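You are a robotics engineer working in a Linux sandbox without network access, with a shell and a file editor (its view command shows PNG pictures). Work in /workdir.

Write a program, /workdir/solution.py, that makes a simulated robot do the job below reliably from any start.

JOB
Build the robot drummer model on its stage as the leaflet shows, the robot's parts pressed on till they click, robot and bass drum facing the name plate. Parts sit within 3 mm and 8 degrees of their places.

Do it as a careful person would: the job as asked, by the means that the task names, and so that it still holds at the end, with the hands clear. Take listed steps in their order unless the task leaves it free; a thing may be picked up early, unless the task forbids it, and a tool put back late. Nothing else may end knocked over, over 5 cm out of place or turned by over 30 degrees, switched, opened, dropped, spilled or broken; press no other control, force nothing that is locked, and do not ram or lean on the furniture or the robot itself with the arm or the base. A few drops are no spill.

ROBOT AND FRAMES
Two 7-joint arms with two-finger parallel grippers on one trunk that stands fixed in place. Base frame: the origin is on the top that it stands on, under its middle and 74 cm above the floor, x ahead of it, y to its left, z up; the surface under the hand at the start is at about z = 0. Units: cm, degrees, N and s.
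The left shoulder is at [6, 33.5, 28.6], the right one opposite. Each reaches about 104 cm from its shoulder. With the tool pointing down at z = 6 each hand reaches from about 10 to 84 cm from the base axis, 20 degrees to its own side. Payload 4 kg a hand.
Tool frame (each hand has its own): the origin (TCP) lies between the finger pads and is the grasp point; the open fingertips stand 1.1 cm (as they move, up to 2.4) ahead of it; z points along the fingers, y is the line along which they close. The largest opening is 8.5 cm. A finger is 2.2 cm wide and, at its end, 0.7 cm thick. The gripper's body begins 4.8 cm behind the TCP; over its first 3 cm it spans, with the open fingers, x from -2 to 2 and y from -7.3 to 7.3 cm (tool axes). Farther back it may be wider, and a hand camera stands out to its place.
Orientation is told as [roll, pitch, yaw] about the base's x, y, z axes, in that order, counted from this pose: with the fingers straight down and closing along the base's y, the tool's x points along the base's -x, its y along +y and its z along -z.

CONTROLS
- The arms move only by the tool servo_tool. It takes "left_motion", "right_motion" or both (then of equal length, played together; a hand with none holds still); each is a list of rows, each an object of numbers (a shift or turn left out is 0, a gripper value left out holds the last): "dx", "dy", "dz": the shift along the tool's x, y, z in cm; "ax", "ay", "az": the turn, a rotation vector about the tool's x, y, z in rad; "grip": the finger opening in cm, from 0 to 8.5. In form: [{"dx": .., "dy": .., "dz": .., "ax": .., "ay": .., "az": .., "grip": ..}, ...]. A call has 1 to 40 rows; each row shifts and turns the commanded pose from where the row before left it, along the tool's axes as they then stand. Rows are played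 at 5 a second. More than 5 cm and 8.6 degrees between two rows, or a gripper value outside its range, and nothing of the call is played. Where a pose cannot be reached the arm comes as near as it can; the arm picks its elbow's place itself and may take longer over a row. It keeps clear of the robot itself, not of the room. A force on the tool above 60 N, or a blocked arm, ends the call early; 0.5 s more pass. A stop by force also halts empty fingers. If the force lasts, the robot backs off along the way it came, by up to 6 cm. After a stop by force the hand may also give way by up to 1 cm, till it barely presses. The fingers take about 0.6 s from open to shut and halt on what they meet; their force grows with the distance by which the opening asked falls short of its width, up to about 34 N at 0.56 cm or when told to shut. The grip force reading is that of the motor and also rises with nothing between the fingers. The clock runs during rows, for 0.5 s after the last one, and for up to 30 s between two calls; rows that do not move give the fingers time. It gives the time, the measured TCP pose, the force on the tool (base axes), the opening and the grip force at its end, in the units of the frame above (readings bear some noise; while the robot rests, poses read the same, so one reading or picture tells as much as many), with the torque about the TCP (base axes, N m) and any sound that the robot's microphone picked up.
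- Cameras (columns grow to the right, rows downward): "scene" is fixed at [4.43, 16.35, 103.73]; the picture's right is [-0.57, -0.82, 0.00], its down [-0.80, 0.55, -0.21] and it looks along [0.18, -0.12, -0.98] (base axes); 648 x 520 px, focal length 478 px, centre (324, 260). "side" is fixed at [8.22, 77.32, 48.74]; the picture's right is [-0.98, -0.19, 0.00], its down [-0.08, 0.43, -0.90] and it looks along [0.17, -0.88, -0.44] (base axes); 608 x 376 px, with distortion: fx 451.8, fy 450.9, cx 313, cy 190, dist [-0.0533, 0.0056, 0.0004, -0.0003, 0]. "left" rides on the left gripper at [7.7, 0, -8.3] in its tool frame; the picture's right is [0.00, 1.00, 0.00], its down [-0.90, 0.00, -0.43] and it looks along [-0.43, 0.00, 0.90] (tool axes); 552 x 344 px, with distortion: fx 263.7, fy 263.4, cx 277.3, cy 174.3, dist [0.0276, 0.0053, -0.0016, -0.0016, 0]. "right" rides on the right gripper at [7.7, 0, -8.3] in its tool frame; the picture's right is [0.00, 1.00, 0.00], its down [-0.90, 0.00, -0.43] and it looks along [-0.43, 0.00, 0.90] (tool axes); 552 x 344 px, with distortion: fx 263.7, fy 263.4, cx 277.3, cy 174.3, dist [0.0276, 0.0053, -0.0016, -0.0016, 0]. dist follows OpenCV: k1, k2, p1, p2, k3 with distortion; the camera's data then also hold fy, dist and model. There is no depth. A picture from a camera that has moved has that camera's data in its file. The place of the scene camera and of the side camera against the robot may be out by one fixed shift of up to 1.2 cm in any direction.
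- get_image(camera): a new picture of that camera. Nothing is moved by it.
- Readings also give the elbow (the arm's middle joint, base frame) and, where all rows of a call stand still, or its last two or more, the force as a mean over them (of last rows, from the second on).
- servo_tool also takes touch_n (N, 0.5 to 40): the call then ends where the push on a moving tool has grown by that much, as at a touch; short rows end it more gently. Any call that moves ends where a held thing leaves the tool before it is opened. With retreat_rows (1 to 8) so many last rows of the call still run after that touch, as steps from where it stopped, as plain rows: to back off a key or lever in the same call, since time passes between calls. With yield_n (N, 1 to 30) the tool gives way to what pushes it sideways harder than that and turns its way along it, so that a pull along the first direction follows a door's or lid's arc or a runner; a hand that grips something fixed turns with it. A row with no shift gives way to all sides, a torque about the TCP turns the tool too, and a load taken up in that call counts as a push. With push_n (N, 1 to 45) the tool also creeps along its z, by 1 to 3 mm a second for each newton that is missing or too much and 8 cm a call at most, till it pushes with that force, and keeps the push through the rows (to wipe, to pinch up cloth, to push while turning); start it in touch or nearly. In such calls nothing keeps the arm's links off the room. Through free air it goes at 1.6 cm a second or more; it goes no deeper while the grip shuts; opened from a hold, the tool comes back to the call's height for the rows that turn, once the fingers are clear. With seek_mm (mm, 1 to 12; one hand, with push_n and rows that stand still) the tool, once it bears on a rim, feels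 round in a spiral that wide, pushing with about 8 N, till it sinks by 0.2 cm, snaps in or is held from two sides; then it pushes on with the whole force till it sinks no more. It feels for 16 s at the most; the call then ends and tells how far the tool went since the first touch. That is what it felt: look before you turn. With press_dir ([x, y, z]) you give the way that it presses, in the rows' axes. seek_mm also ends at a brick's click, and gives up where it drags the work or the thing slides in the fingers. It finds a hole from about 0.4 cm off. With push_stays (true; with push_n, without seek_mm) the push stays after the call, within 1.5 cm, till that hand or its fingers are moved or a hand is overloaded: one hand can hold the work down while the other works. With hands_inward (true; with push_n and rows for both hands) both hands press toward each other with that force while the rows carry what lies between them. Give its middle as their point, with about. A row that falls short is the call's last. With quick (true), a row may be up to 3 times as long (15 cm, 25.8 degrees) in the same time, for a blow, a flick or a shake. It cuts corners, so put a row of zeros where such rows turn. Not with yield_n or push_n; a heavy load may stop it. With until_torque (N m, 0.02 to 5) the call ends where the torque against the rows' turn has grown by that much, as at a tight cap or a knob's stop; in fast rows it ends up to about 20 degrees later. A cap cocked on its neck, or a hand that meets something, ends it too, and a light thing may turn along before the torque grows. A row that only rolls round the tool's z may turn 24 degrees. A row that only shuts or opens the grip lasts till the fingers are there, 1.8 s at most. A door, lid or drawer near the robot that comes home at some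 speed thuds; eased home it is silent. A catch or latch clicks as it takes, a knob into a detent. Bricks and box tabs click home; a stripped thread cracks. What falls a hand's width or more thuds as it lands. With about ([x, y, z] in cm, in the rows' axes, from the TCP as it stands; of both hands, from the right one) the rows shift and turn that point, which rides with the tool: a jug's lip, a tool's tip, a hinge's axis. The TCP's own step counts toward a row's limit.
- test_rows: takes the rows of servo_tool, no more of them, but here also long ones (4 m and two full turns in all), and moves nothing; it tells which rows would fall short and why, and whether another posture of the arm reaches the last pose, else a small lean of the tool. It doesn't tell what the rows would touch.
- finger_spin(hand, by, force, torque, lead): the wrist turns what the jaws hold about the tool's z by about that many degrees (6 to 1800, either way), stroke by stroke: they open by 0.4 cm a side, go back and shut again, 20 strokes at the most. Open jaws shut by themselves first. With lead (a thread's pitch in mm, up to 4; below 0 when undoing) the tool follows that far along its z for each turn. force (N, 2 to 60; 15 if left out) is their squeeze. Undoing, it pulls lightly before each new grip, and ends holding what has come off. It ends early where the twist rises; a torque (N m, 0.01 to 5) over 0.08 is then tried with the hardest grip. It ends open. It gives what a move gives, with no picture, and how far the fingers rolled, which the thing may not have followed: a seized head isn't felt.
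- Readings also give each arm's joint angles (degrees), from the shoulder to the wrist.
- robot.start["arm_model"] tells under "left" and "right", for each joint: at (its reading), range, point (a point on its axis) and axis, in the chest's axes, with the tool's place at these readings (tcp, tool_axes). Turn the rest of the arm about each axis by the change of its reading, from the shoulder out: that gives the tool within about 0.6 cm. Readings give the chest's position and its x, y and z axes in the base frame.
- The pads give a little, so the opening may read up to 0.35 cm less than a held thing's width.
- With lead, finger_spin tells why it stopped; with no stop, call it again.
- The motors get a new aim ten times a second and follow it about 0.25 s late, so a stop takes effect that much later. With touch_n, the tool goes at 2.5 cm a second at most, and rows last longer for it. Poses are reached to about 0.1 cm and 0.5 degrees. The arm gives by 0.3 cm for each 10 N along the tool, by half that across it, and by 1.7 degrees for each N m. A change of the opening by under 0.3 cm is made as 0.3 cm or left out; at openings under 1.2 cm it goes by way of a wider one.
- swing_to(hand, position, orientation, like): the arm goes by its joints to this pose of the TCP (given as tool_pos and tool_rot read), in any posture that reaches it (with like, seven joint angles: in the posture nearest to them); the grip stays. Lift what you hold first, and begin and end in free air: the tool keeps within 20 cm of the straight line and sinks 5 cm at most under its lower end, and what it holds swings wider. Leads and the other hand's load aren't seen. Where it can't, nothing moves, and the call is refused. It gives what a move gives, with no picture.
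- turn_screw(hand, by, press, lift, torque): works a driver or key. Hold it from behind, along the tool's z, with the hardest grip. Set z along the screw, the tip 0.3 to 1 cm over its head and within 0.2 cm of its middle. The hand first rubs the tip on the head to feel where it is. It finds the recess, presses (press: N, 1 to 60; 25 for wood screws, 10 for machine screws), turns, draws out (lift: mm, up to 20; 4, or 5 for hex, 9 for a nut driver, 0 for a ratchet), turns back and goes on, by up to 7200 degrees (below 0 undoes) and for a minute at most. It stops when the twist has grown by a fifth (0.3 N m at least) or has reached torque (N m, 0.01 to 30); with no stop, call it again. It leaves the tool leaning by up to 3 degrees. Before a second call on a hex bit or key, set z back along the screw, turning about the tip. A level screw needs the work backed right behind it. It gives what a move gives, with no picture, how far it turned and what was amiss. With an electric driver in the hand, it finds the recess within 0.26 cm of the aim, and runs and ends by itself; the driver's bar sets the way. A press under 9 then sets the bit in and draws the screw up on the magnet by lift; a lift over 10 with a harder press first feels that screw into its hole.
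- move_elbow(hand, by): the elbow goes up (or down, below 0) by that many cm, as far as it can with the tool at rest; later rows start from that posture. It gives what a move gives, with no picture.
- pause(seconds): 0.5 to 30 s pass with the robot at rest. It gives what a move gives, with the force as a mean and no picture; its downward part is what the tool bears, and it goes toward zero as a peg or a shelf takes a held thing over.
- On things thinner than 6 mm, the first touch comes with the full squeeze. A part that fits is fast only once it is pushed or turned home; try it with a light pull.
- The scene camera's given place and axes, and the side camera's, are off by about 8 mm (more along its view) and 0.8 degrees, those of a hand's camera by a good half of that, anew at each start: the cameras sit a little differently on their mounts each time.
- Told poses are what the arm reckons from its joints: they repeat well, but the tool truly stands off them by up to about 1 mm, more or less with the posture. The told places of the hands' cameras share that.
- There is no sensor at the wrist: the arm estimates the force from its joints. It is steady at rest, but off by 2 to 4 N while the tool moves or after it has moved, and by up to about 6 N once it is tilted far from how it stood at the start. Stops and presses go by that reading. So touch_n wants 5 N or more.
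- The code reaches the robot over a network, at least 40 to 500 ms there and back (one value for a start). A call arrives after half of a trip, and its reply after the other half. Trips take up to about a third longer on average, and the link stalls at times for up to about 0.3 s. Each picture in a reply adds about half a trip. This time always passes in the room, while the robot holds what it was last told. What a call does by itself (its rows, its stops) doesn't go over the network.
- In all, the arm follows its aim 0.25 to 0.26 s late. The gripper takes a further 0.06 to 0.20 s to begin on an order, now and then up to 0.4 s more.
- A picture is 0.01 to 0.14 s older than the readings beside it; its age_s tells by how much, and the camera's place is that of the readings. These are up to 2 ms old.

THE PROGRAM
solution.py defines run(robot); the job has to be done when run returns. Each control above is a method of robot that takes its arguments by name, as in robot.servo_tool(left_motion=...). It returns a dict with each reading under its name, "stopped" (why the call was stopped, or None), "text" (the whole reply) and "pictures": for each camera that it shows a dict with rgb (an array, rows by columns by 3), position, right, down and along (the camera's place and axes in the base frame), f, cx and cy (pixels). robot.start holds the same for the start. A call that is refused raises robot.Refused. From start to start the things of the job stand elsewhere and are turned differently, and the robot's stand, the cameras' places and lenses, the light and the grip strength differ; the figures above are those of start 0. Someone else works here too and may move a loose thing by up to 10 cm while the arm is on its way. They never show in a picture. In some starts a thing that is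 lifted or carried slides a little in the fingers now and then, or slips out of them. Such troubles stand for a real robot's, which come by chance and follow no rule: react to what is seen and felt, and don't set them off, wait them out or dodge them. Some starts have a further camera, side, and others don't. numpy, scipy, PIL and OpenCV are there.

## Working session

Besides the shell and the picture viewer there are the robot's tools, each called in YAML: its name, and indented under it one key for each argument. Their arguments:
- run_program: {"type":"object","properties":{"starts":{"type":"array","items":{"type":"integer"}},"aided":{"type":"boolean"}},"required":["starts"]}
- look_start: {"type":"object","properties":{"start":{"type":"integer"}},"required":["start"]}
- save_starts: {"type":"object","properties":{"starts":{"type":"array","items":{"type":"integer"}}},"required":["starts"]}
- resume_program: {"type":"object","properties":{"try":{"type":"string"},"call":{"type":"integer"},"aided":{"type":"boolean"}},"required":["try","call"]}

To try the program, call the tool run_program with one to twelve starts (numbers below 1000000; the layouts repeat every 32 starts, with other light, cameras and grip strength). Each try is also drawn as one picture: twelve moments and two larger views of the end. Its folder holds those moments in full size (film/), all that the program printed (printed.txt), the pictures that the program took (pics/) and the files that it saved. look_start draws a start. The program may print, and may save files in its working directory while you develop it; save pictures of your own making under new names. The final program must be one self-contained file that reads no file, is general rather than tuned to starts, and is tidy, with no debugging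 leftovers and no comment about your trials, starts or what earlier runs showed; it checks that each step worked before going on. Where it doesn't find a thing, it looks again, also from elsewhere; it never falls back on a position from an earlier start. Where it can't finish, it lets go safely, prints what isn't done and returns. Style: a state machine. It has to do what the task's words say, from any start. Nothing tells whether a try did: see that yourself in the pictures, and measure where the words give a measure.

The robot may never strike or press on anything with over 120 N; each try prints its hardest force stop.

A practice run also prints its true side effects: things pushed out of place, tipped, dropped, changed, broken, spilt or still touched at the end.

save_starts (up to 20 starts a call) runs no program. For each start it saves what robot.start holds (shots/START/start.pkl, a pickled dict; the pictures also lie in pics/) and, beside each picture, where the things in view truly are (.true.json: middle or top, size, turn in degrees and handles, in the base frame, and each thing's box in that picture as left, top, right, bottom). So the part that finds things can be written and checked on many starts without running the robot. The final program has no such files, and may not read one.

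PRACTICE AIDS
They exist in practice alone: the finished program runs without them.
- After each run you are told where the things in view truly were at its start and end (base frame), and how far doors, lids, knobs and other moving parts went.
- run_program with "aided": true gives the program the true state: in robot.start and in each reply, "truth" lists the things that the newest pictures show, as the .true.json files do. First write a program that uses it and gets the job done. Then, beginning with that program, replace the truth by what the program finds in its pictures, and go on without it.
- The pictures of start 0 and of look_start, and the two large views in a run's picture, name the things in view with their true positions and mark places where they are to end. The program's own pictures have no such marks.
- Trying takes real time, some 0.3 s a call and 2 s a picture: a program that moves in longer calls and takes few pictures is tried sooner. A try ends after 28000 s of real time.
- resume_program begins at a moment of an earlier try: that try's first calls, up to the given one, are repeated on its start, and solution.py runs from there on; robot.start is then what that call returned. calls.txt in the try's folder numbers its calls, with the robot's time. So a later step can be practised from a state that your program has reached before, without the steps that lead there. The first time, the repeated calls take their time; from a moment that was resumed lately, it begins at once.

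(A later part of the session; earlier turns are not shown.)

```bash
cd /workdir; cat dev/src/40_motion.py
```

```text
# ----------------------------------------------------------------------------------------------- arms

TOOL_DOWN = np.diag([-1.0, 1.0, -1.0])
JOINT_SIGNS = {'left': (-1, 1, 1, 1, 1, 1, 1), 'right': (1, 1, -1, 1, -1, 1, -1)}
JOINT_LOW = np.array([-120, -45, -90, 25, -150, 14, -164])
JOINT_HIGH = np.array([120, 110, 90, 141, 150, 111, 164])
LINK_RADIUS = 4.8


def glide(start, end, long_way=False):
    """Poses one row apart along the straight line to the end; the tool may roll round the long way."""
    lean = unit(np.cross(start[:3, 2], end[:3, 2])) * np.radians(angle(start[:3, 2], end[:3, 2]))
    rest = (spin(lean) @ start[:3, :3]).T @ end[:3, :3]
    roll = np.arctan2(rest[1, 0], rest[0, 0])
    roll -= long_way * np.copysign(2 * np.pi, roll)
    way = end[:3, 3] - start[:3, 3]
    rows = int(max(length(way) / 3.5, np.degrees(np.hypot(length(lean), roll)) / 8)) + 1
    shares = np.arange(1, rows + 1)[:, None] / rows
    return pose(start[:3, 3] + shares * way, spin(shares * lean) @ start[:3, :3] @ spin(shares * roll * Z))


class Hand:
    """One arm: its geometry, its readings and its moves."""

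    def __init__(self, cell, name):
        self.cell, self.name = cell, name
        model = cell.robot.start['arm_model'][name]
        points = np.array([*model['point'], model['tcp']]) + cell.robot.start['chest position']
        self.shoulder = np.array([*points[0, :2], points[1, 2]])
        self.upper_arm, self.forearm, self.wrist = length(points[[3, 5, 7]] - points[[1, 3, 5]])
        self.side = np.sign(self.shoulder[1])
        self.aim = self.tool
        self.camera = inverse(self.tool) @ camera_pose(cell.robot.start['pictures'][name])
        self.mount = EYE
        self.tint = np.zeros(2)
        self.load = None
        self.hold = EYE

    def read(self, key):
        return np.array(self.cell.reading[f'{self.name}_{key}'], float)

    @property
    def tool(self):
        return pose(self.read('tool_pos'), Rotation.from_euler('xyz', self.read('tool_rot'), True).as_matrix() @ TOOL_DOWN)

    @property
    def width(self):
        return float(self.read('width'))

    @property
    def other(self):
        return next(hand for hand in self.cell.hands if hand is not self)

    def posture(self, tools):
        """Joint angles with the elbow up, and the elbow's place, for a stack of tool poses."""
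        reach = tools[:, :3, 3] - self.wrist * tools[:, :3, 2] - self.shoulder
        span = length(reach)
        a, b = self.upper_arm, self.forearm
        heading = np.arctan2(reach[:, 1], reach[:, 0])
        lift = np.arccos(reach[:, 2] / span) - np.arccos(np.clip((a * a + span ** 2 - b * b) / (2 * a * span), -1, 1))
        bend = np.arccos(np.clip((span ** 2 - a * a - b * b) / (2 * a * b), -1, 1))
        plane = spin(heading[:, None] * Z)
        m = np.swapaxes(plane @ spin((lift + bend)[:, None] * Y), 1, 2) @ tools[:, :3, :3] * (-1, -1, 1)
        joints = np.c_[heading, lift, 0 * lift, bend, np.arctan2(m[:, 1, 2], m[:, 0, 2]),
                       np.arccos(np.clip(m[:, 2, 2], -1, 1)), np.arctan2(m[:, 2, 1], -m[:, 2, 0])]
        return np.degrees(joints), self.shoulder + a * (plane @ spin(lift[:, None] * Y))[:, :, 2]

    def leeway(self, tools):
        """Degrees that are left to the nearest joint limit; below zero where a pose is out of reach."""
        joints = self.posture(tools)[0]
        return np.minimum(joints - JOINT_LOW, JOINT_HIGH - joints).min(1)

    def effort(self, tools):
        """Roughly how many seconds it takes to get to each pose."""
        joints = self.posture(np.concatenate([self.aim[None], tools]))[0]
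        return np.abs(joints[1:] - joints[0]).max(1) / 40 + length(tools[:, :3, 3] - self.aim[:3, 3]) / 20

    def links(self, tools):
        """Centres of the balls that stand for the arm's links."""
        elbows = self.posture(tools)[1]
        wrists, flanges = (tools[:, :3, 3] - back * tools[:, :3, 2] for back in (self.wrist, 18))
        lines = (((self.shoulder + elbows) / 2, elbows, 5), (elbows, wrists, 7), (wrists, flanges, 3))
        return np.concatenate([np.linspace(a, b, count, axis=1) for a, b, count in lines], 1)

    def take(self, part, frame):
        """Notes that the fingers hold a part at this pose."""
        self.load, self.hold, part.pose = part, inverse(self.tool) @ frame, frame

    def picture(self):
        data = self.cell.robot.get_image(camera=self.name)['pictures'][self.name]
        other = self.other
        wrist, flange = carry(other.tool, -np.outer((self.wrist, 15), Z))
        joints = (other.shoulder, other.read('elbow'), wrist, flange)
        arm = Shape(*(rod(GREY, a, b, LINK_RADIUS) for a, b in zip(joints, joints[1:])))
        return Picture(self, data, [(gripper(self.width), self.tool), (gripper(other.width), other.tool), (arm, EYE)])

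    def servo(self, path, grip=None, still=0, **options):
        """Plays the poses as rows and keeps track of the commanded pose. Returns why it stopped, if it did."""
        path = np.array([self.aim, *path])
        motions = to_motion(inverse(path[:-1]) @ path[1:]).tolist() if len(path) > 1 else []
        rows = [dict(zip(('dx', 'dy', 'dz', 'ax', 'ay', 'az'), motion)) for motion in motions]
        rows += [{} for _ in range(still)]
        if grip is not None:
            rows[0]['grip'] = float(np.clip(grip, 0, OPEN))
        stopped = self.cell.call('servo_tool', **{f'{self.name}_motion': rows}, **options)
        astray = to_motion(inverse(path[-1]) @ self.tool)
        lost_track = stopped or 'push_n' in options or length(astray[:3]) > 0.5 or length(astray[3:]) > 0.03
        self.aim = self.tool if lost_track else path[-1]
        return stopped

    def grip(self, width):
        self.servo([], grip=width, still=1)

    def slide(self, end, step=1.5, **options):
        """A short, straight and slow move."""
        motion = to_motion(inverse(self.aim) @ end)
        rows = int(max(length(motion[:3]) / step, length(motion[3:]) / 0.07)) + 1
        return self.servo(self.aim @ from_motion(np.arange(1, rows + 1)[:, None] / rows * motion), **options)

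    def push(self, force):
        """Presses straight down with this force for a second."""
        self.servo([], still=5, push_n=force, press_dir=(-self.tool[2, :3]).tolist())

    def swing(self, tool):
        """Goes by the joints to a pose in the elbow-up posture."""
        orientation = Rotation.from_matrix(tool[:3, :3] @ TOOL_DOWN).as_euler('xyz', True)
        like = self.posture(tool[None])[0][0] * JOINT_SIGNS[self.name]
        try:
            stopped = self.cell.call('swing_to', hand=self.name, position=tool[:3, 3].tolist(),
                                     orientation=orientation.tolist(), like=like.tolist())
        except self.cell.robot.Refused:
            return False
        self.aim = self.tool
        return not stopped

    def raise_elbow(self):
        """Brings the arm back to the posture that the plans count on."""
        joints, elbow = (values[0] for values in self.posture(self.aim[None]))
        if length(self.read('elbow') - elbow) > 9:
            self.cell.call('move_elbow', hand=self.name, by=float(elbow[2] - self.read('elbow')[2]) + 1)
            self.aim = self.tool
        if np.abs(self.read('joint angles') * JOINT_SIGNS[self.name] - joints).max() > 75 and self.aim[2, 3] > 13:
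            self.swing(self.aim)

    def travel(self, path, grip=None):
        """Follows a planned path in legs, mending the posture between them."""
        legs = np.array_split(path, int(np.ceil(len(path) / 20)))
        for leg in legs:
            for attempt in range(3):
                stopped = self.servo(leg, grip=grip, still=2 * (leg is legs[-1]))
                if stopped and any(word in stopped for word in ('force', 'blocked', 'left the')):
                    raise Setback(f'the {self.name} arm was stopped: {stopped}')
                self.raise_elbow()
                astray = length(leg[:, :3, 3] - self.aim[:3, 3]) + 20 * length(to_motion(inverse(self.aim) @ leg)[:, 3:])
                if astray[-1] < 1.5:
                    break
                ahead = leg[min(astray.argmin() + 1, len(leg) - 1):]
                leg = np.concatenate([glide(self.aim, ahead[0]), ahead[1:]])[:38]
            else:
                raise Setback(f'the {self.name} arm fell short of its path')


class Cell:
    """The robot, what is known of the things around it, and paths that keep clear of them."""

    def __init__(self, robot):
        self.robot, self.reading = robot, robot.start
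        self.hands = [Hand(self, 'left'), Hand(self, 'right')]
        self.things = []
        self.sounds = ''
        self.random = np.random.default_rng(0)

    @property
    def free_hands(self):
        return [hand for hand in self.hands if not hand.load]

    def call(self, control, **arguments):
        self.reading = getattr(self.robot, control)(**arguments)
        self.sounds += str(self.reading.get('heard') or '')
        for hand in self.hands:
            if hand.load:
                hand.load.pose = hand.tool @ hand.hold
        return self.reading['stopped']

    def solids(self, skip=()):
        return [(thing.shape, thing.pose) for thing in self.things if thing.pose is not None and thing not in skip]

    def clearance(self, hand, tools, width, load=None, skip=()):
        """The least room between a hand with its arm and the things, at each tool pose. load is a shape and its hold."""
        room = np.full(len(tools), -np.inf)
        alive = np.flatnonzero(hand.leeway(tools) > -4)
        room[alive] = np.inf
        for thing in self.things:
            alive = alive[room[alive] > -0.5]
            if thing.pose is None or thing in skip or not len(alive):
                continue
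            gaps = [gap_between(gripper(width), tools[alive], thing.shape, thing.pose)]
            if load:
                gaps.append(gap_between(load[0], tools[alive] @ load[1], thing.shape, thing.pose))
            room[alive] = np.minimum(room[alive], np.min(gaps, 0) - thing.berth)
        alive = alive[room[alive] > -0.5]
        if len(alive):
            links = hand.links(tools[alive])
            for thing in self.things:
                if thing.pose is not None and thing not in skip:
                    gaps = thing.shape.distance(carry(inverse(thing.pose), links)).min(1) - LINK_RADIUS - thing.berth
                    room[alive] = np.minimum(room[alive], gaps)
        return room

    @staticmethod
    def elbow_room(hand, tools, width, other_tool):
        """The least room between the two arms at each tool pose of one of them."""
        links, other_links = hand.links(tools), hand.other.links(other_tool[None])[0]
        mine, theirs = gripper(width), gripper(hand.other.width)
        return np.min([length(links[:, :, None] - other_links).min((1, 2)) - 2 * LINK_RADIUS - 2,
                       mine.distance(carry(inverse(tools), other_links)).min(1) - LINK_RADIUS - 1,
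                       theirs.distance(carry(inverse(other_tool), links)).min(1) - LINK_RADIUS - 1,
                       theirs.gap(mine, inverse(other_tool) @ tools)], 0)

    def detours(self, hand, start, end):
        """Lists of poses to pass through, the plainest first."""
        def raised(tool, height):
            return shift(z=max(height - tool[2, 3], 0)) @ tool

        if length(end[:3, 3] - start[:3, 3]) < 10:
            yield []
        for height in (16, 20, 24):
            yield [raised(start, height), raised(end, height)]
        for _ in range(150):
            height = self.random.uniform(12, 26)
            place = (self.random.uniform(22, 44), hand.side * self.random.uniform(-5, 40), height + 2)
            direction = self.random.dirichlet((0.5, 0.5, 0.5)) @ (-Z, start[:3, 2], end[:3, 2])
            via = pose(place, axes(direction, self.random.normal(size=3)))
            back = shift(z=-self.random.choice([0, 6]))
            yield [start @ back, raised(start @ back, height), via, raised(end @ back, height), end @ back]

    def path(self, hand, end, width, mind_other=True):
        """Poses that lead the hand to the end without touching anything, or None."""
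        def room(tools):
            gaps = self.clearance(hand, tools, width, hand.load and (hand.load.shape, hand.hold), [hand.load])
            return np.minimum(gaps, self.elbow_room(hand, tools, width, hand.other.aim)) if mind_other else gaps

        start = hand.aim
        start_room, end_room = room(np.array([start, end]))
        if end_room < 0:
            return None
        least_leeway = min(hand.leeway(start[None])[0] - 1, 0)
        for detour in self.detours(hand, start, end):
            path = start[None]
            for stop in [*detour, end]:
                if np.allclose(stop, path[-1], atol=1e-3):
                    continue
                legs = [glide(path[-1], stop, long_way) for long_way in (False, True)]
                legs = [leg for leg in legs if hand.leeway(leg).min() > least_leeway]
                if not legs:
                    break
                path = np.concatenate([path, legs[0]])
            else:
                wanted = [have + 0.1 * np.maximum(length(path[:, :3, 3] - tool[:3, 3]) - 6, 0)
                          for have, tool in ((start_room, start), (end_room, end))]
                if (room(path) >= np.minimum(1.7, np.min(wanted, 0)) - 0.2).all():
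                    return path[1:] if len(path) > 1 else path
        return None

    def make_way(self, hand, tools):
        """Parks the other hand, as near by as will do, clear of this hand at all these tool poses. Returns whether it could."""
        other = hand.other
        if self.elbow_room(hand, tools, OPEN, other.aim).min() > 1.8:
            return True
        places = np.array(list(itertools.product((24, 32, 40), other.side * np.array([14, 26, 38, 50, 62]), [24])))
        parks = (pose(places, TOOL_DOWN)[:, None] @ turn(Z, np.array([10, 90, 170, 260]))).reshape(-1, 4, 4)
        parks = parks[(self.clearance(other, parks, OPEN) > 2) & (other.leeway(parks) > 3)]
        room = np.array([self.elbow_room(hand, tools[::-2], OPEN, park).min() for park in parks])
        for index in np.argsort(other.effort(parks) - 5 * np.minimum(room, 5))[:6]:
            path = self.path(other, parks[index], other.width)
            if path is not None:
                other.travel(path)
                return True
        return False

    def try_to_go(self, hand, end, width=None):
        """Takes a hand through free air, getting the other out of the way if it has to. Returns whether there was a way."""
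        widest = hand.width if width is None else max(width, hand.width)
        if not hand.other.load:
            path = self.path(hand, end, widest, mind_other=False)
            if path is None or not self.make_way(hand, path):
                return False
        path = self.path(hand, end, widest)
        if path is not None:
            hand.travel(path, width)
        return path is not None

    def withdraw(self, hand):
        """Backs a hand away from whatever it is close to."""
        def room(tools):
            gaps = self.clearance(hand, tools, hand.width, hand.load and (hand.load.shape, hand.hold), [hand.load])
            return np.minimum(gaps, self.elbow_room(hand, tools, hand.width, hand.other.aim))

        hand.aim = hand.tool
        if room(hand.aim[None])[0] < 1.5:
            ways = np.array([hand.aim @ shift(z=-5), shift(z=4) @ hand.aim][::-1 if hand.load else 1])
            hand.slide(ways[int(np.diff(room(ways))[0] > 2)], step=1)

    def look(self, hands, target, azimuth, elevation=45, distance=18, skip=()):
        """A picture of the target, from as near to the given bearing as one of the hands can get, or None."""
        grid = np.array(list(itertools.product((0, -20, 20, -45, 45), (0, 12, 25, 40), (0, 4, 9), range(0, 360, 45))))
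        grid = grid[grid[:, 1] + elevation < 90]
        lines = (turn(Z, azimuth + grid[:, 0]) @ turn(Y, -elevation - grid[:, 1]))[:, :3, 0]
        cameras = pose(target + (distance + grid[:, 2:3]) * lines, axes(-lines, np.cross(lines, Z))) @ turn(Z, grid[:, 3])
        costs = np.abs(grid[:, :3]) @ (0.06, 0.1, 0.3)
        costs += 4 * blocked(target, cameras[:, :3, 3], self.solids(skip))
        choices = []
        for hand in hands:
            tools = cameras @ inverse(hand.camera)
            cost = costs + 0.5 * hand.effort(tools) + (angle(tools[:, :3, 2], -Z) / 50) ** 2
            order = np.argsort(cost)
            order = order[hand.leeway(tools[order]) > 6][:150]
            order = order[self.clearance(hand, tools[order], OPEN) > 1.5]
            choices += [(cost[index], hand, tools[index]) for index in order[:3]]
        for _, hand, tool in sorted(choices, key=lambda choice: choice[0]):
            if self.try_to_go(hand, tool, OPEN):
                return hand.picture()
        return None
```

```bash
cd /workdir; cat dev/src/50_scene.py dev/src/60_plans.py
```

```text
# ---------------------------------------------------------------------------------------------- scene


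SEEN = 0.25  # the share of its edges that shows a thing to be there


def on_table(xs, ys, z, headings):
    places = np.array(list(itertools.product(xs, ys, [z])), float)
    return (pose(places)[:, None] @ turn(Z, np.array(headings))).reshape(-1, 4, 4)


def overlap(part, shape, frame):
    """Whether a shape at this pose takes up the same place as a part."""
    return max(np.mean(part.shape.distance(carry(inverse(part.pose) @ frame, shape.skin[0])) < 0.2),
               np.mean(shape.distance(carry(inverse(frame) @ part.pose, part.shape.skin[0])) < 0.2)) > 0.12


class Scene:
    """Finds the stage, the parts and the room's fittings, and keeps their poses up to date."""

    def __init__(self, cell):
        self.cell, self.random = cell, cell.random
        self.stage = Thing('stage', STAGE)
        self.parts = kit(self.stage)
        self.board = Thing('board', BOARD, berth=0)
        self.leaflet = Thing('leaflet', LEAFLET, berth=0.4)
        self.furniture = Thing('furniture', FURNITURE, berth=0.5)
        self.rack = Thing('rack', RACK, shift(29), berth=2.4)
        self.trunk = Thing('trunk', TRUNK, EYE, berth=0.5)
        unseen = Shape(block(GREY, (0, 70), (-70, 70), (0, 12.5)), block(GREY, (0, 34), (-36, 36), (-9, 0), place=shift(46) @ LEAFLET_PLANE))
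        self.unseen = Thing('what has not been seen yet', unseen, EYE)
        cell.things += [self.board, self.unseen, self.stage, self.leaflet, self.furniture, self.rack, self.trunk, *self.parts]

    def solids(self, skip=()):
        """The shapes and poses of what may hide a part."""
        return self.cell.solids([self.board, self.furniture, self.rack, self.unseen, *skip])

    def sights(self, pictures, skip=()):
        return [Sight(picture, self.solids(skip)) for picture in pictures]

    def tour(self):
        """Pictures of the whole table from all sides, each hand taking its own half."""
        pictures = []
        for hand in self.cell.hands[::-1]:
            for x, y, azimuth, elevation, distance in ((35, 2, 180, 55, 29), (35, 2, 90, 45, 32), (32, 30, 170, 60, 28),
                                                       (30, 30, 80, 62, 29), (19, 27, 0, 58, 29), (38, 31, -80, 55, 29),
                                                       (18, 6, 10, 58, 29), (35, 0, -60, 70, 27), (45, 15, 150, 62, 28)):
                target = np.array([x, hand.side * y, 2])
                pictures.append(self.cell.look([hand], target, hand.side * azimuth, elevation, distance, [self.unseen]))
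        return [picture for picture in pictures if picture]

    def find_room(self, pictures):
        """Finds the stage, calibrates the cameras on it, and then finds the board and the leaflet."""
        sights = self.sights(pictures, [self.stage, self.leaflet])
        mounts = {hand: Guess(EYE, 0.6, 0.6) for hand in self.cell.hands}
        self.find_stage(sights, mounts)
        sights = self.sights(pictures, [self.leaflet])
        starts = on_table(range(24, 44, 2), range(-12, 12, 2), 0, [0])
        board, agreement = find_sheet(sights, [GREEN], (-15.5, 15.5), (-39, 39), shift(z=BOARD_TOP), starts, self.random)
        if agreement < 0.3:
            raise Setback('the board is not to be seen')
        self.board.pose = self.furniture.pose = self.rack.pose = board
        starts = board @ on_table(range(15, 23), range(-12, 13, 2), 0, [0])
        leaflet, _ = find_sheet(sights, [CREAM, BROWN, BLUE, RED, YELLOW], (0, 20), (-21, 21), LEAFLET_PLANE, starts, self.random)
        guess = Guess(leaflet, (1, 1, 0.01), (0.02, 0.02, 3))
        settle([(LEAFLET_FACE, guess, EYE)], pictures, self.solids([self.leaflet]), (10, 6, 4, 3))
        self.leaflet.pose = guess.pose
        self.unseen.pose = None

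    def find_stage(self, sights, mounts=None):
        """Finds the stage anywhere on the board, and tells its front by the name plate and the pegs."""
        pictures = [sight.picture for sight in sights]
        starts = on_table(range(20, 50, 3), range(-20, 20, 3), BOARD_TOP, range(0, 180, 22))
        rough, _ = find_sheet(sights, [BROWN], (-11.8, 11.8), (-8.8, 8.8), shift(z=1.6), starts, self.random)
        guess = Guess(rough, (1, 1, 0.01), (0.02, 0.02, 3))
        found, counts = settle([(STAGE_FLOOR, guess, EYE)], pictures, [], (14, 10, 7, 5, 3), mounts)
        if share(found, counts) < 0.35:
            raise Setback('the stage is not to be seen')
        ways = [Guess(frame, (0.1, 0.1, 0.01), (0.02, 0.02, 0.3)) for frame in guess.pose @ turn(Z, [0, 180])]
        marks = [np.prod(settle([(STAGE_MARKS, way, EYE)], pictures, [(STAGE_FLOOR, guess.pose)], (2,), mounts), 0).sum()
                 for way in ways]
        guess = Guess(ways[np.argmax(marks)].first, (1, 1, 0.01), (0.02, 0.02, 3))
        settle([(STAGE, guess, EYE)], pictures, [], (3, 2, 2), mounts)
        self.move_stage(guess.pose)
        for hand, mount in (mounts or {}).items():
            hand.mount = hand.mount @ mount.pose

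    def headroom(self, shape, frames):
        """How far a shape at each pose is above what it could rest on."""
        supports = [thing for thing in (self.board, self.leaflet) if thing.pose is not None]
        gaps = [thing.shape.distance(carry(np.float32(inverse(thing.pose) @ frames), shape.tips)).min(1) for thing in supports]
        gaps.append(STAGE_SLAB.distance(carry(np.float32(inverse(self.stage.pose) @ frames), shape.tips)).min(1))
        return np.min(gaps, 0)

    def score(self, shape, frames, sights, count=260):
        """How well a resting shape at each pose explains the sights."""
        return likeness(shape, frames, sights, count) - 25 * np.maximum(np.abs(self.headroom(shape, frames)) - 0.1, 0)

    def fit(self, kind, seed, sights):
        """The score and the pose with which a kind of part best explains the sights around a seed point."""
        shape, random, count = kind.shape, self.random, 1500
        leans = np.concatenate([np.tile(EYE, (count // 2, 1, 1)), CUBE_TURNS[random.integers(24, size=count // 2)],
                                pose(rotation=Rotation.random(2 * count, random_state=random).as_matrix())])
        anchors = 0.8 * random.choice(kind.keyed, len(leans)) + 0.2 * kind.keyed.mean(0)
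        frames = pose(seed) @ turn(Z, random.uniform(0, 360, len(leans))) @ leans @ pose(-anchors)
        drops = self.headroom(shape, frames)
        frames[:, 2, 3] -= drops
        frames = frames[np.argsort(np.abs(drops) + random.random(len(drops)))[:count]]
        frames = frames[np.argsort(-likeness(shape, frames, sights, 50))[:12]]
        frames, _ = climb(lambda f: self.score(shape, f, sights, 70), frames, shape.centre, 0.6, 20, random)
        twins = frames[0] @ kind.twins
        frames = np.concatenate([frames[:4], twins[np.argsort(-likeness(shape, twins, sights))[:4]]])
        frames, _ = climb(lambda f: self.score(shape, f, sights, 100), frames, shape.centre, 0.4, 12, random)
        frames, scores = climb(lambda f: self.score(shape, f, sights), frames[:2], shape.centre, 0.2, 6, random)
        return scores[0], frames[0]

    def confirm(self, part, frame, sights):
        """Fits a part's edges from this pose and from its twins, and takes the best if enough of them are there."""
        pictures, results = [sight.picture for sight in sights], []
        twins = frame @ part.kind.twins
        scores = likeness(part.shape, twins, sights)
        for index in np.argsort(-scores)[:6]:
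            if results and scores[index] < 0.6 * scores.max():
                break
            guess = part.kind.guess(twins[index], 0.4, 10)
            found, counts = settle([(part.shape, guess, EYE)], pictures, self.solids([part]), (5, 3, 2))
            merit = self.score(part.shape, guess.pose[None], sights)[0] + 0.15 * ((found - 0.3) * counts).sum()
            results.append((merit, guess.pose, share(found, counts)))
        merit, frame, seen = max(results, key=lambda result: result[0])
        if seen > SEEN:
            lead = merit - max((other for other, twin, _ in results if not part.kind.alike(frame, twin)), default=merit / 2)
            part.pose, part.pictures, part.certain = frame, pictures, lead > 16 and len(pictures) > 1
        return seen > SEEN

    def find_parts(self, parts, pictures):
        """Looks for these parts wherever the pictures show something that the known things do not explain."""
        for part in parts:
            part.pose = None
        coloured = [part for part in parts if part.shape is not STAND]
        for batch, by_colour in ((coloured, True), (parts, True), (parts, False)):
            batch = [part for part in batch if part.pose is None and (by_colour or part.shape is STAND)]
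            if not batch:
                continue
            sights = self.sights(pictures)
            keys = {part.kind.key for part in batch}
            seeds = blobs(sights, keys, self.cell.solids([self.unseen])) if by_colour else dict.fromkeys(keys, self.poles(sights))
            found = [(*self.fit(kind, seed, facing(sights, seed)), kind, seed)
                     for kind in dict.fromkeys(part.kind for part in batch) for seed in seeds[kind.key]]
            for score, frame, kind, seed in sorted(found, key=lambda entry: -entry[0]):
                part = next((part for part in batch if part.kind is kind and part.pose is None), None)
                if part and score > 6 and not any(other.pose is not None and overlap(other, kind.shape, frame) for other in batch):
                    self.confirm(part, frame, facing(sights, seed))

    def poles(self, sights):
        """The likeliest places for the middle of a stand that is upright, or leans on the leaflet."""
        upright = on_table(np.arange(0, 58, 0.45), np.arange(-47, 47, 0.45), 0, [0])
        upright[:, 2, 3] -= self.board.shape.distance(carry(inverse(self.board.pose), upright[:, :3, 3] + 2 * Z)) - 2
        tips = carry(self.leaflet.pose @ LEAFLET_PLANE, self.random.uniform((2, -21, 0.3), (13, 21, 0.3), (15000, 3)))
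        rises = np.arcsin(np.minimum((tips[:, 2] - 1) / 10.75, 1))
        leaning = pose(tips) @ turn(Z, self.random.uniform(-80, 80, len(tips))) @ turn(Y, 90 - np.degrees(rises)) @ shift(z=-10.75)
        frames = np.concatenate([upright, leaning])
        scores = np.concatenate([likeness(STAND, chunk, sights, 30) for chunk in np.array_split(frames, 12)])
        return apart(carry(frames[np.argsort(-scores)[:300]], 5.5 * Z[None])[:, 0], 8)

    def inspect(self, part):
        """Looks at a part from close by, from as many sides as it takes. Returns whether it is there."""
        target, pictures = part.centre, []
        front = np.degrees(np.arctan2(-part.pose[1, 1], -part.pose[0, 1]))
        for side in (20, 120, -100, 190, 70):
            pictures += filter(None, [self.cell.look(self.cell.free_hands, target, front + side, 42, 18, [part])])
            if len(pictures) < 2:
                continue
            sights = self.sights(pictures, [part])
            if not (self.confirm(part, part.pose, sights) or self.confirm(part, self.fit(part.kind, target, sights)[1], sights)):
                self.find_parts([part], pictures)
                if part.pose is None:
                    return self.search(part, target, pictures)
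                target = part.centre
            if part.certain:
                break
        return len(pictures) > 1

    def search(self, part, spot, pictures=()):
        """Looks for a part all round the spot where it was last. Returns whether it was found."""
        pictures = list(pictures)
        for azimuth in (180, 60, -60):
            pictures += filter(None, [self.cell.look(self.cell.free_hands, spot * (1, 1, 0), azimuth, 62, 30, [part])])
        self.find_parts([part], pictures)
        return part.pose is not None

    def refine(self, part, picture):
        """Sharpens a part's pose with a new picture. Returns whether that shows the part where it was."""
        guess = part.kind.guess(part.pose, 0.3, 6)
        pictures = [*part.pictures[:3], picture]
        found, counts = settle([(part.shape, guess, EYE)], pictures, self.solids([part]), (7, 4, 3, 2))
        if share(found[0, -1], counts[0, -1]) < SEEN:
            return False
        part.pose = guess.pose
        return True

    def locate_load(self, hand, picture):
        """Measures how the part sits in the fingers, where it may have slid. Returns whether it is still there."""
        part, sights, results = hand.load, self.sights([picture], [hand.load]), []
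        slid, _ = climb(lambda tools: likeness(part.shape, tools @ hand.hold, sights), np.array([hand.tool] * 6), (0, 0, 1.5),
                        (0.5, 0.15, 0.5), (4, 16, 4), self.cell.random, rounds=7)
        for tool, favour in ((hand.tool, 1.15), (slid[0], 1)):
            guess = Guess(tool, (0.1, 0.15, 0.1), 3)
            seen = share(*settle([(part.shape, guess, hand.hold)], [picture], self.solids([part]), (7, 4, 3, 2)))
            results.append((seen * favour, guess.pose @ hand.hold))
        seen, frame = max(results, key=lambda result: result[0])
        if seen > SEEN:
            hand.take(part, frame)
        return seen > SEEN

    def measure(self, parts, pictures):
        """Fits the stage and these parts together. Returns whether the stage, and each part, were seen."""
        stage = Guess(self.stage.pose, (0.4, 0.4, 0.03), (0.1, 0.1, 1.5))
        guesses = [part.kind.guess(part.pose, *(0.02, 0.4) if part.clicked else (0.1, 3), stage if part.seated else None)
                   for part in parts]
        models = [(thing.shape, guess, EYE) for thing, guess in zip([self.stage, *parts], [stage, *guesses])]
        found, counts = settle(models, pictures, self.solids([self.stage, *parts]), (7, 4, 3, 2, 2))
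        seen = [share(*row) > SEEN for row in zip(found, counts)]
        if seen[0]:
            self.move_stage(stage.pose)
            for part, guess in itertools.compress(zip(parts, guesses), seen[1:]):
                part.pose = guess.pose
        return seen

    def move_stage(self, frame):
        for part in self.parts:
            if part.seated:
                part.pose = frame @ inverse(self.stage.pose) @ part.pose
        self.stage.pose = frame

    def unseat(self, part):
        """Counts a part as loose again, with all that stands on it."""
        part.seated = part.clicked = part.done = part.certain = False
        for child in self.parts:
            if child.parent is part and child.seated:
                self.unseat(child)

    def side_view(self, hand):
        """A picture of the held part from the other hand, across the line of sight of its own."""
        target = hand.load.pose[:3, 3]
        line = (hand.tool @ hand.camera)[:3, 3] - target
        azimuth = np.degrees(np.arctan2(line[1], line[0])) + 90
        if np.sin(np.radians(azimuth)) * hand.side > 0:
            azimuth += 180
        return self.cell.look([hand.other], target, azimuth, 30, 19, [hand.load, hand.load.parent])

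    def round_stage(self, elevation, distance):
        """Pictures of the stage from three sides."""
        skip = [self.stage, *(part for part in self.parts if part.seated)]
        views = [self.cell.look(self.cell.free_hands, self.stage.centre + 4 * Z, azimuth, elevation, distance, skip)
                 for azimuth in (-95, 180, 95)]
        return [picture for picture in views if picture]


# ---------------------------------------------------------------------------------------------- plans

BACK = shift(z=-5.5)  # from where the fingers close to where they wait
LIFT = shift(z=3.5)
PASSING_COST = 5


def cheapest(costs, count):
    """The indices of the lowest few costs that are finite."""
    order = np.argsort(costs)[:count]
    return order[np.isfinite(costs[order])]


class Planner:
    """Chooses grasps that serve both where a part lies and at its seat, if need be by way of the other hand."""

    def __init__(self, cell):
        self.cell, self.random = cell, cell.random

    def costs(self, hand, tools, widths, part):
        """What it costs to work on a part at each tool pose, and to come and go; inf where that cannot be done."""
        visits = ((tools, 0), (tools, SPARE), (tools @ shift(z=-2.5), SPARE), (tools @ BACK, SPARE), (LIFT @ tools, 0))
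        tilt = angle(tools[:, :3, 2], -Z)
        leeway = np.min([hand.leeway(frames) for frames, _ in visits[1:]], 0)
        room = np.where((tilt < 72) & (leeway > 4), 2.0, 0)
        for width, (frames, spare) in itertools.product(np.unique(widths), visits):
            alive = np.flatnonzero((room > 0) & (widths == width))
            room[alive] = np.minimum(room[alive], self.cell.clearance(hand, frames[alive], width + spare, skip=[part]))
        return np.where(room > 0, (tilt / 40) ** 2 + 12 / np.maximum(leeway, 1) + 0.4 / (np.abs(room) + 0.15), np.inf)

    def table(self, hand, part, frame):
        """The costs of all the grasps (turns x grasps) on a part at this pose."""
        grasps, widths, _ = part.kind.grasps
        tools = frame @ part.kind.spins[:, None] @ grasps
        return self.costs(hand, tools.reshape(-1, 4, 4), np.tile(widths, len(tools)), part).reshape(tools.shape[:2])

    def picks(self, part):
        """Ways to pick a part up, the best first: a hand, its pose in the part's frame and the width there."""
        grasps, widths, costs = part.kind.grasps
        at_seat = {hand: self.table(hand, part, part.seat).min(0) for hand in self.cell.hands}
        here = {hand: self.table(hand, part, part.pose) + costs + self.random.random(len(costs)) * part.tries for hand in at_seat}
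        options = [((here[hand] + at_seat[hand]).flat[index], hand, index)
                   for hand in here for index in cheapest((here[hand] + at_seat[hand]).ravel(), 4)]
        if min((option[0] for option in options), default=np.inf) > 7 + PASSING_COST:
            for hand, table in here.items():
                for width in np.unique(widths):
                    for index in cheapest(np.where(widths == width, table, np.inf).ravel(), 4):
                        hold = inverse(part.kind.spins[index // len(grasps)] @ grasps[index % len(grasps)])
                        onward = [meeting[0] for meeting in self.meetings(hand, part, hold, width, at_seat[hand.other])]
                        options.append((table.flat[index] + PASSING_COST + min(onward, default=30), hand, index))
        return [(hand, part.kind.spins[index // len(grasps)] @ grasps[index % len(grasps)], widths[index % len(grasps)])
                for _, hand, index in sorted(options, key=lambda option: option[0])[:8]]

    def seats(self, hand):
        """The tool poses that would put the part in the hand on its seat, the best first."""
        tools = hand.load.seat @ hand.load.kind.spins @ inverse(hand.hold)
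        return tools[cheapest(self.costs(hand, tools, hand.width, hand.load) + 0.2 * hand.effort(tools), 4)]

    def meetings(self, giver, part, hold, width, at_seat):
        """Ways to pass a part on, the best first: cost, the giver's pose, the taker's grasp and its width."""
        taker, (grasps, widths, costs), spins = giver.other, part.kind.grasps, part.kind.spins
        grasps = (spins[:, None] @ grasps).reshape(-1, 4, 4)
        widths, costs = np.tile(widths, len(spins)), np.tile(costs + at_seat, len(spins))
        spread = angle((hold @ grasps)[:, :3, 2], Z)
        costs = np.where((spread > 55) & (spread < 155), costs + ((spread - 95) / 35) ** 2, np.inf)
        room = np.where(np.isfinite(costs), 1.5, 0)
        for other_width, (opening, spare, back) in itertools.product(np.unique(widths), ((0, SPARE, 0), (SPARE, 0, 0), (0, SPARE, 2.5))):
            mine, theirs = gripper(width + opening), gripper(other_width + spare)
            for first, second, flip in ((mine, theirs, False), (theirs, mine, True)):
                alive = np.flatnonzero((room > 0.25) & (widths == other_width))
                between = hold @ grasps[alive] @ shift(z=-back)
                room[alive] = np.minimum(room[alive], first.gap(second, inverse(between) if flip else between))
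        costs = np.where(room > 0.25, costs + 1 / np.maximum(room, 0.25), np.inf)
        meetings = []
        for index in cheapest(costs, 3):
            meetings += [(costs[index] + cost, tool, grasps[index], widths[index])
                         for cost, tool in self.meeting_places(giver, part, hold, hold @ grasps[index])]
        return sorted(meetings, key=lambda meeting: meeting[0])

    def meeting_places(self, giver, part, hold, between):
        """Costs and poses of the giver at which both hands can stand, this far apart, in free air."""
        taker, count = giver.other, 3000
        middle = axes(between[:3, 2] + Z, (between[:3, 2] - Z) * giver.side)
        sways = spin(self.random.normal(size=(count, 3)) * (0.45, 0.45, 0.7))
        tools = pose(self.random.uniform((22, -20, 9), (46, 20, 24), (count, 3)), sways @ axes(-Z, Y) @ middle.T)
        stands = ((giver, tools), (giver, tools @ BACK), (taker, tools @ between), (taker, tools @ between @ BACK))
        leeway = np.min([hand.leeway(frames) for hand, frames in stands], 0)
        costs = np.where(leeway > 5, 15 / np.maximum(leeway, 1) + 0.08 * tools[:, 2, 3], np.inf)
        order = cheapest(costs, 120)
        for hand, frames in stands:
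            order = order[self.cell.clearance(hand, frames[order], OPEN, (part.shape, hold) if hand is giver else None, [part]) > 2]
        gaps = length(giver.links(tools[order])[:, :-2, None] - taker.links(tools[order] @ between)[:, None, :-2]).min((1, 2))
        return [(costs[index], tools[index]) for index in order[gaps > 2 * LINK_RADIUS + 5][:2]]

    def presses(self, part):
        """Hands and poses for pressing a part home with the shut fingertips, the best first."""
        leans = (turn(Z, np.arange(0, 360, 30))[:, None] @ turn(Y, [0, -12, 12])).reshape(-1, 4, 4)
        tools = part.seat @ shift(z=part.kind.crown + 0.4) @ leans @ pose(rotation=TOOL_DOWN) @ shift(z=-fingertip_reach(0))
        costs = np.concatenate([self.costs(hand, tools, 0.0, part) + 0.25 * hand.effort(tools) + angle(tools[:, :3, 2], -Z) / 10
                                for hand in self.cell.hands])
        return [(self.cell.hands[index // len(tools)], tools[index % len(tools)]) for index in cheapest(costs, 5)]

    def rests(self, hand):
        """Tool poses that hold the part just over a free spot of the board, upright if that can be done."""
        part, count = hand.load, 400
        turns = [hand.aim[:3, :3], hand.hold[:3, :3].T, axes(-Z, hand.aim[:3, 0] + 0.1)]
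        choice = self.random.integers(3, size=count)
        tools = pose(self.random.uniform((22, -32, 0), (46, 32, 0), (count, 3)), spin(self.random.uniform(-3, 3, (count, 1)) * Z) @ np.array(turns)[choice])
        tools[:, 2, 3] = BOARD_TOP + 0.6 - carry(tools @ hand.hold, part.shape.tips)[..., 2].min(1)
        free = self.cell.clearance(hand, shift(z=2) @ tools, hand.width + SPARE, (part.shape, hand.hold), [part]) > 2.3
        costs = self.costs(hand, tools, hand.width, part) + 0.3 * hand.effort(tools) + 4 * (choice != 1)
        return tools[cheapest(np.where(free, costs, np.inf), 5)]
```

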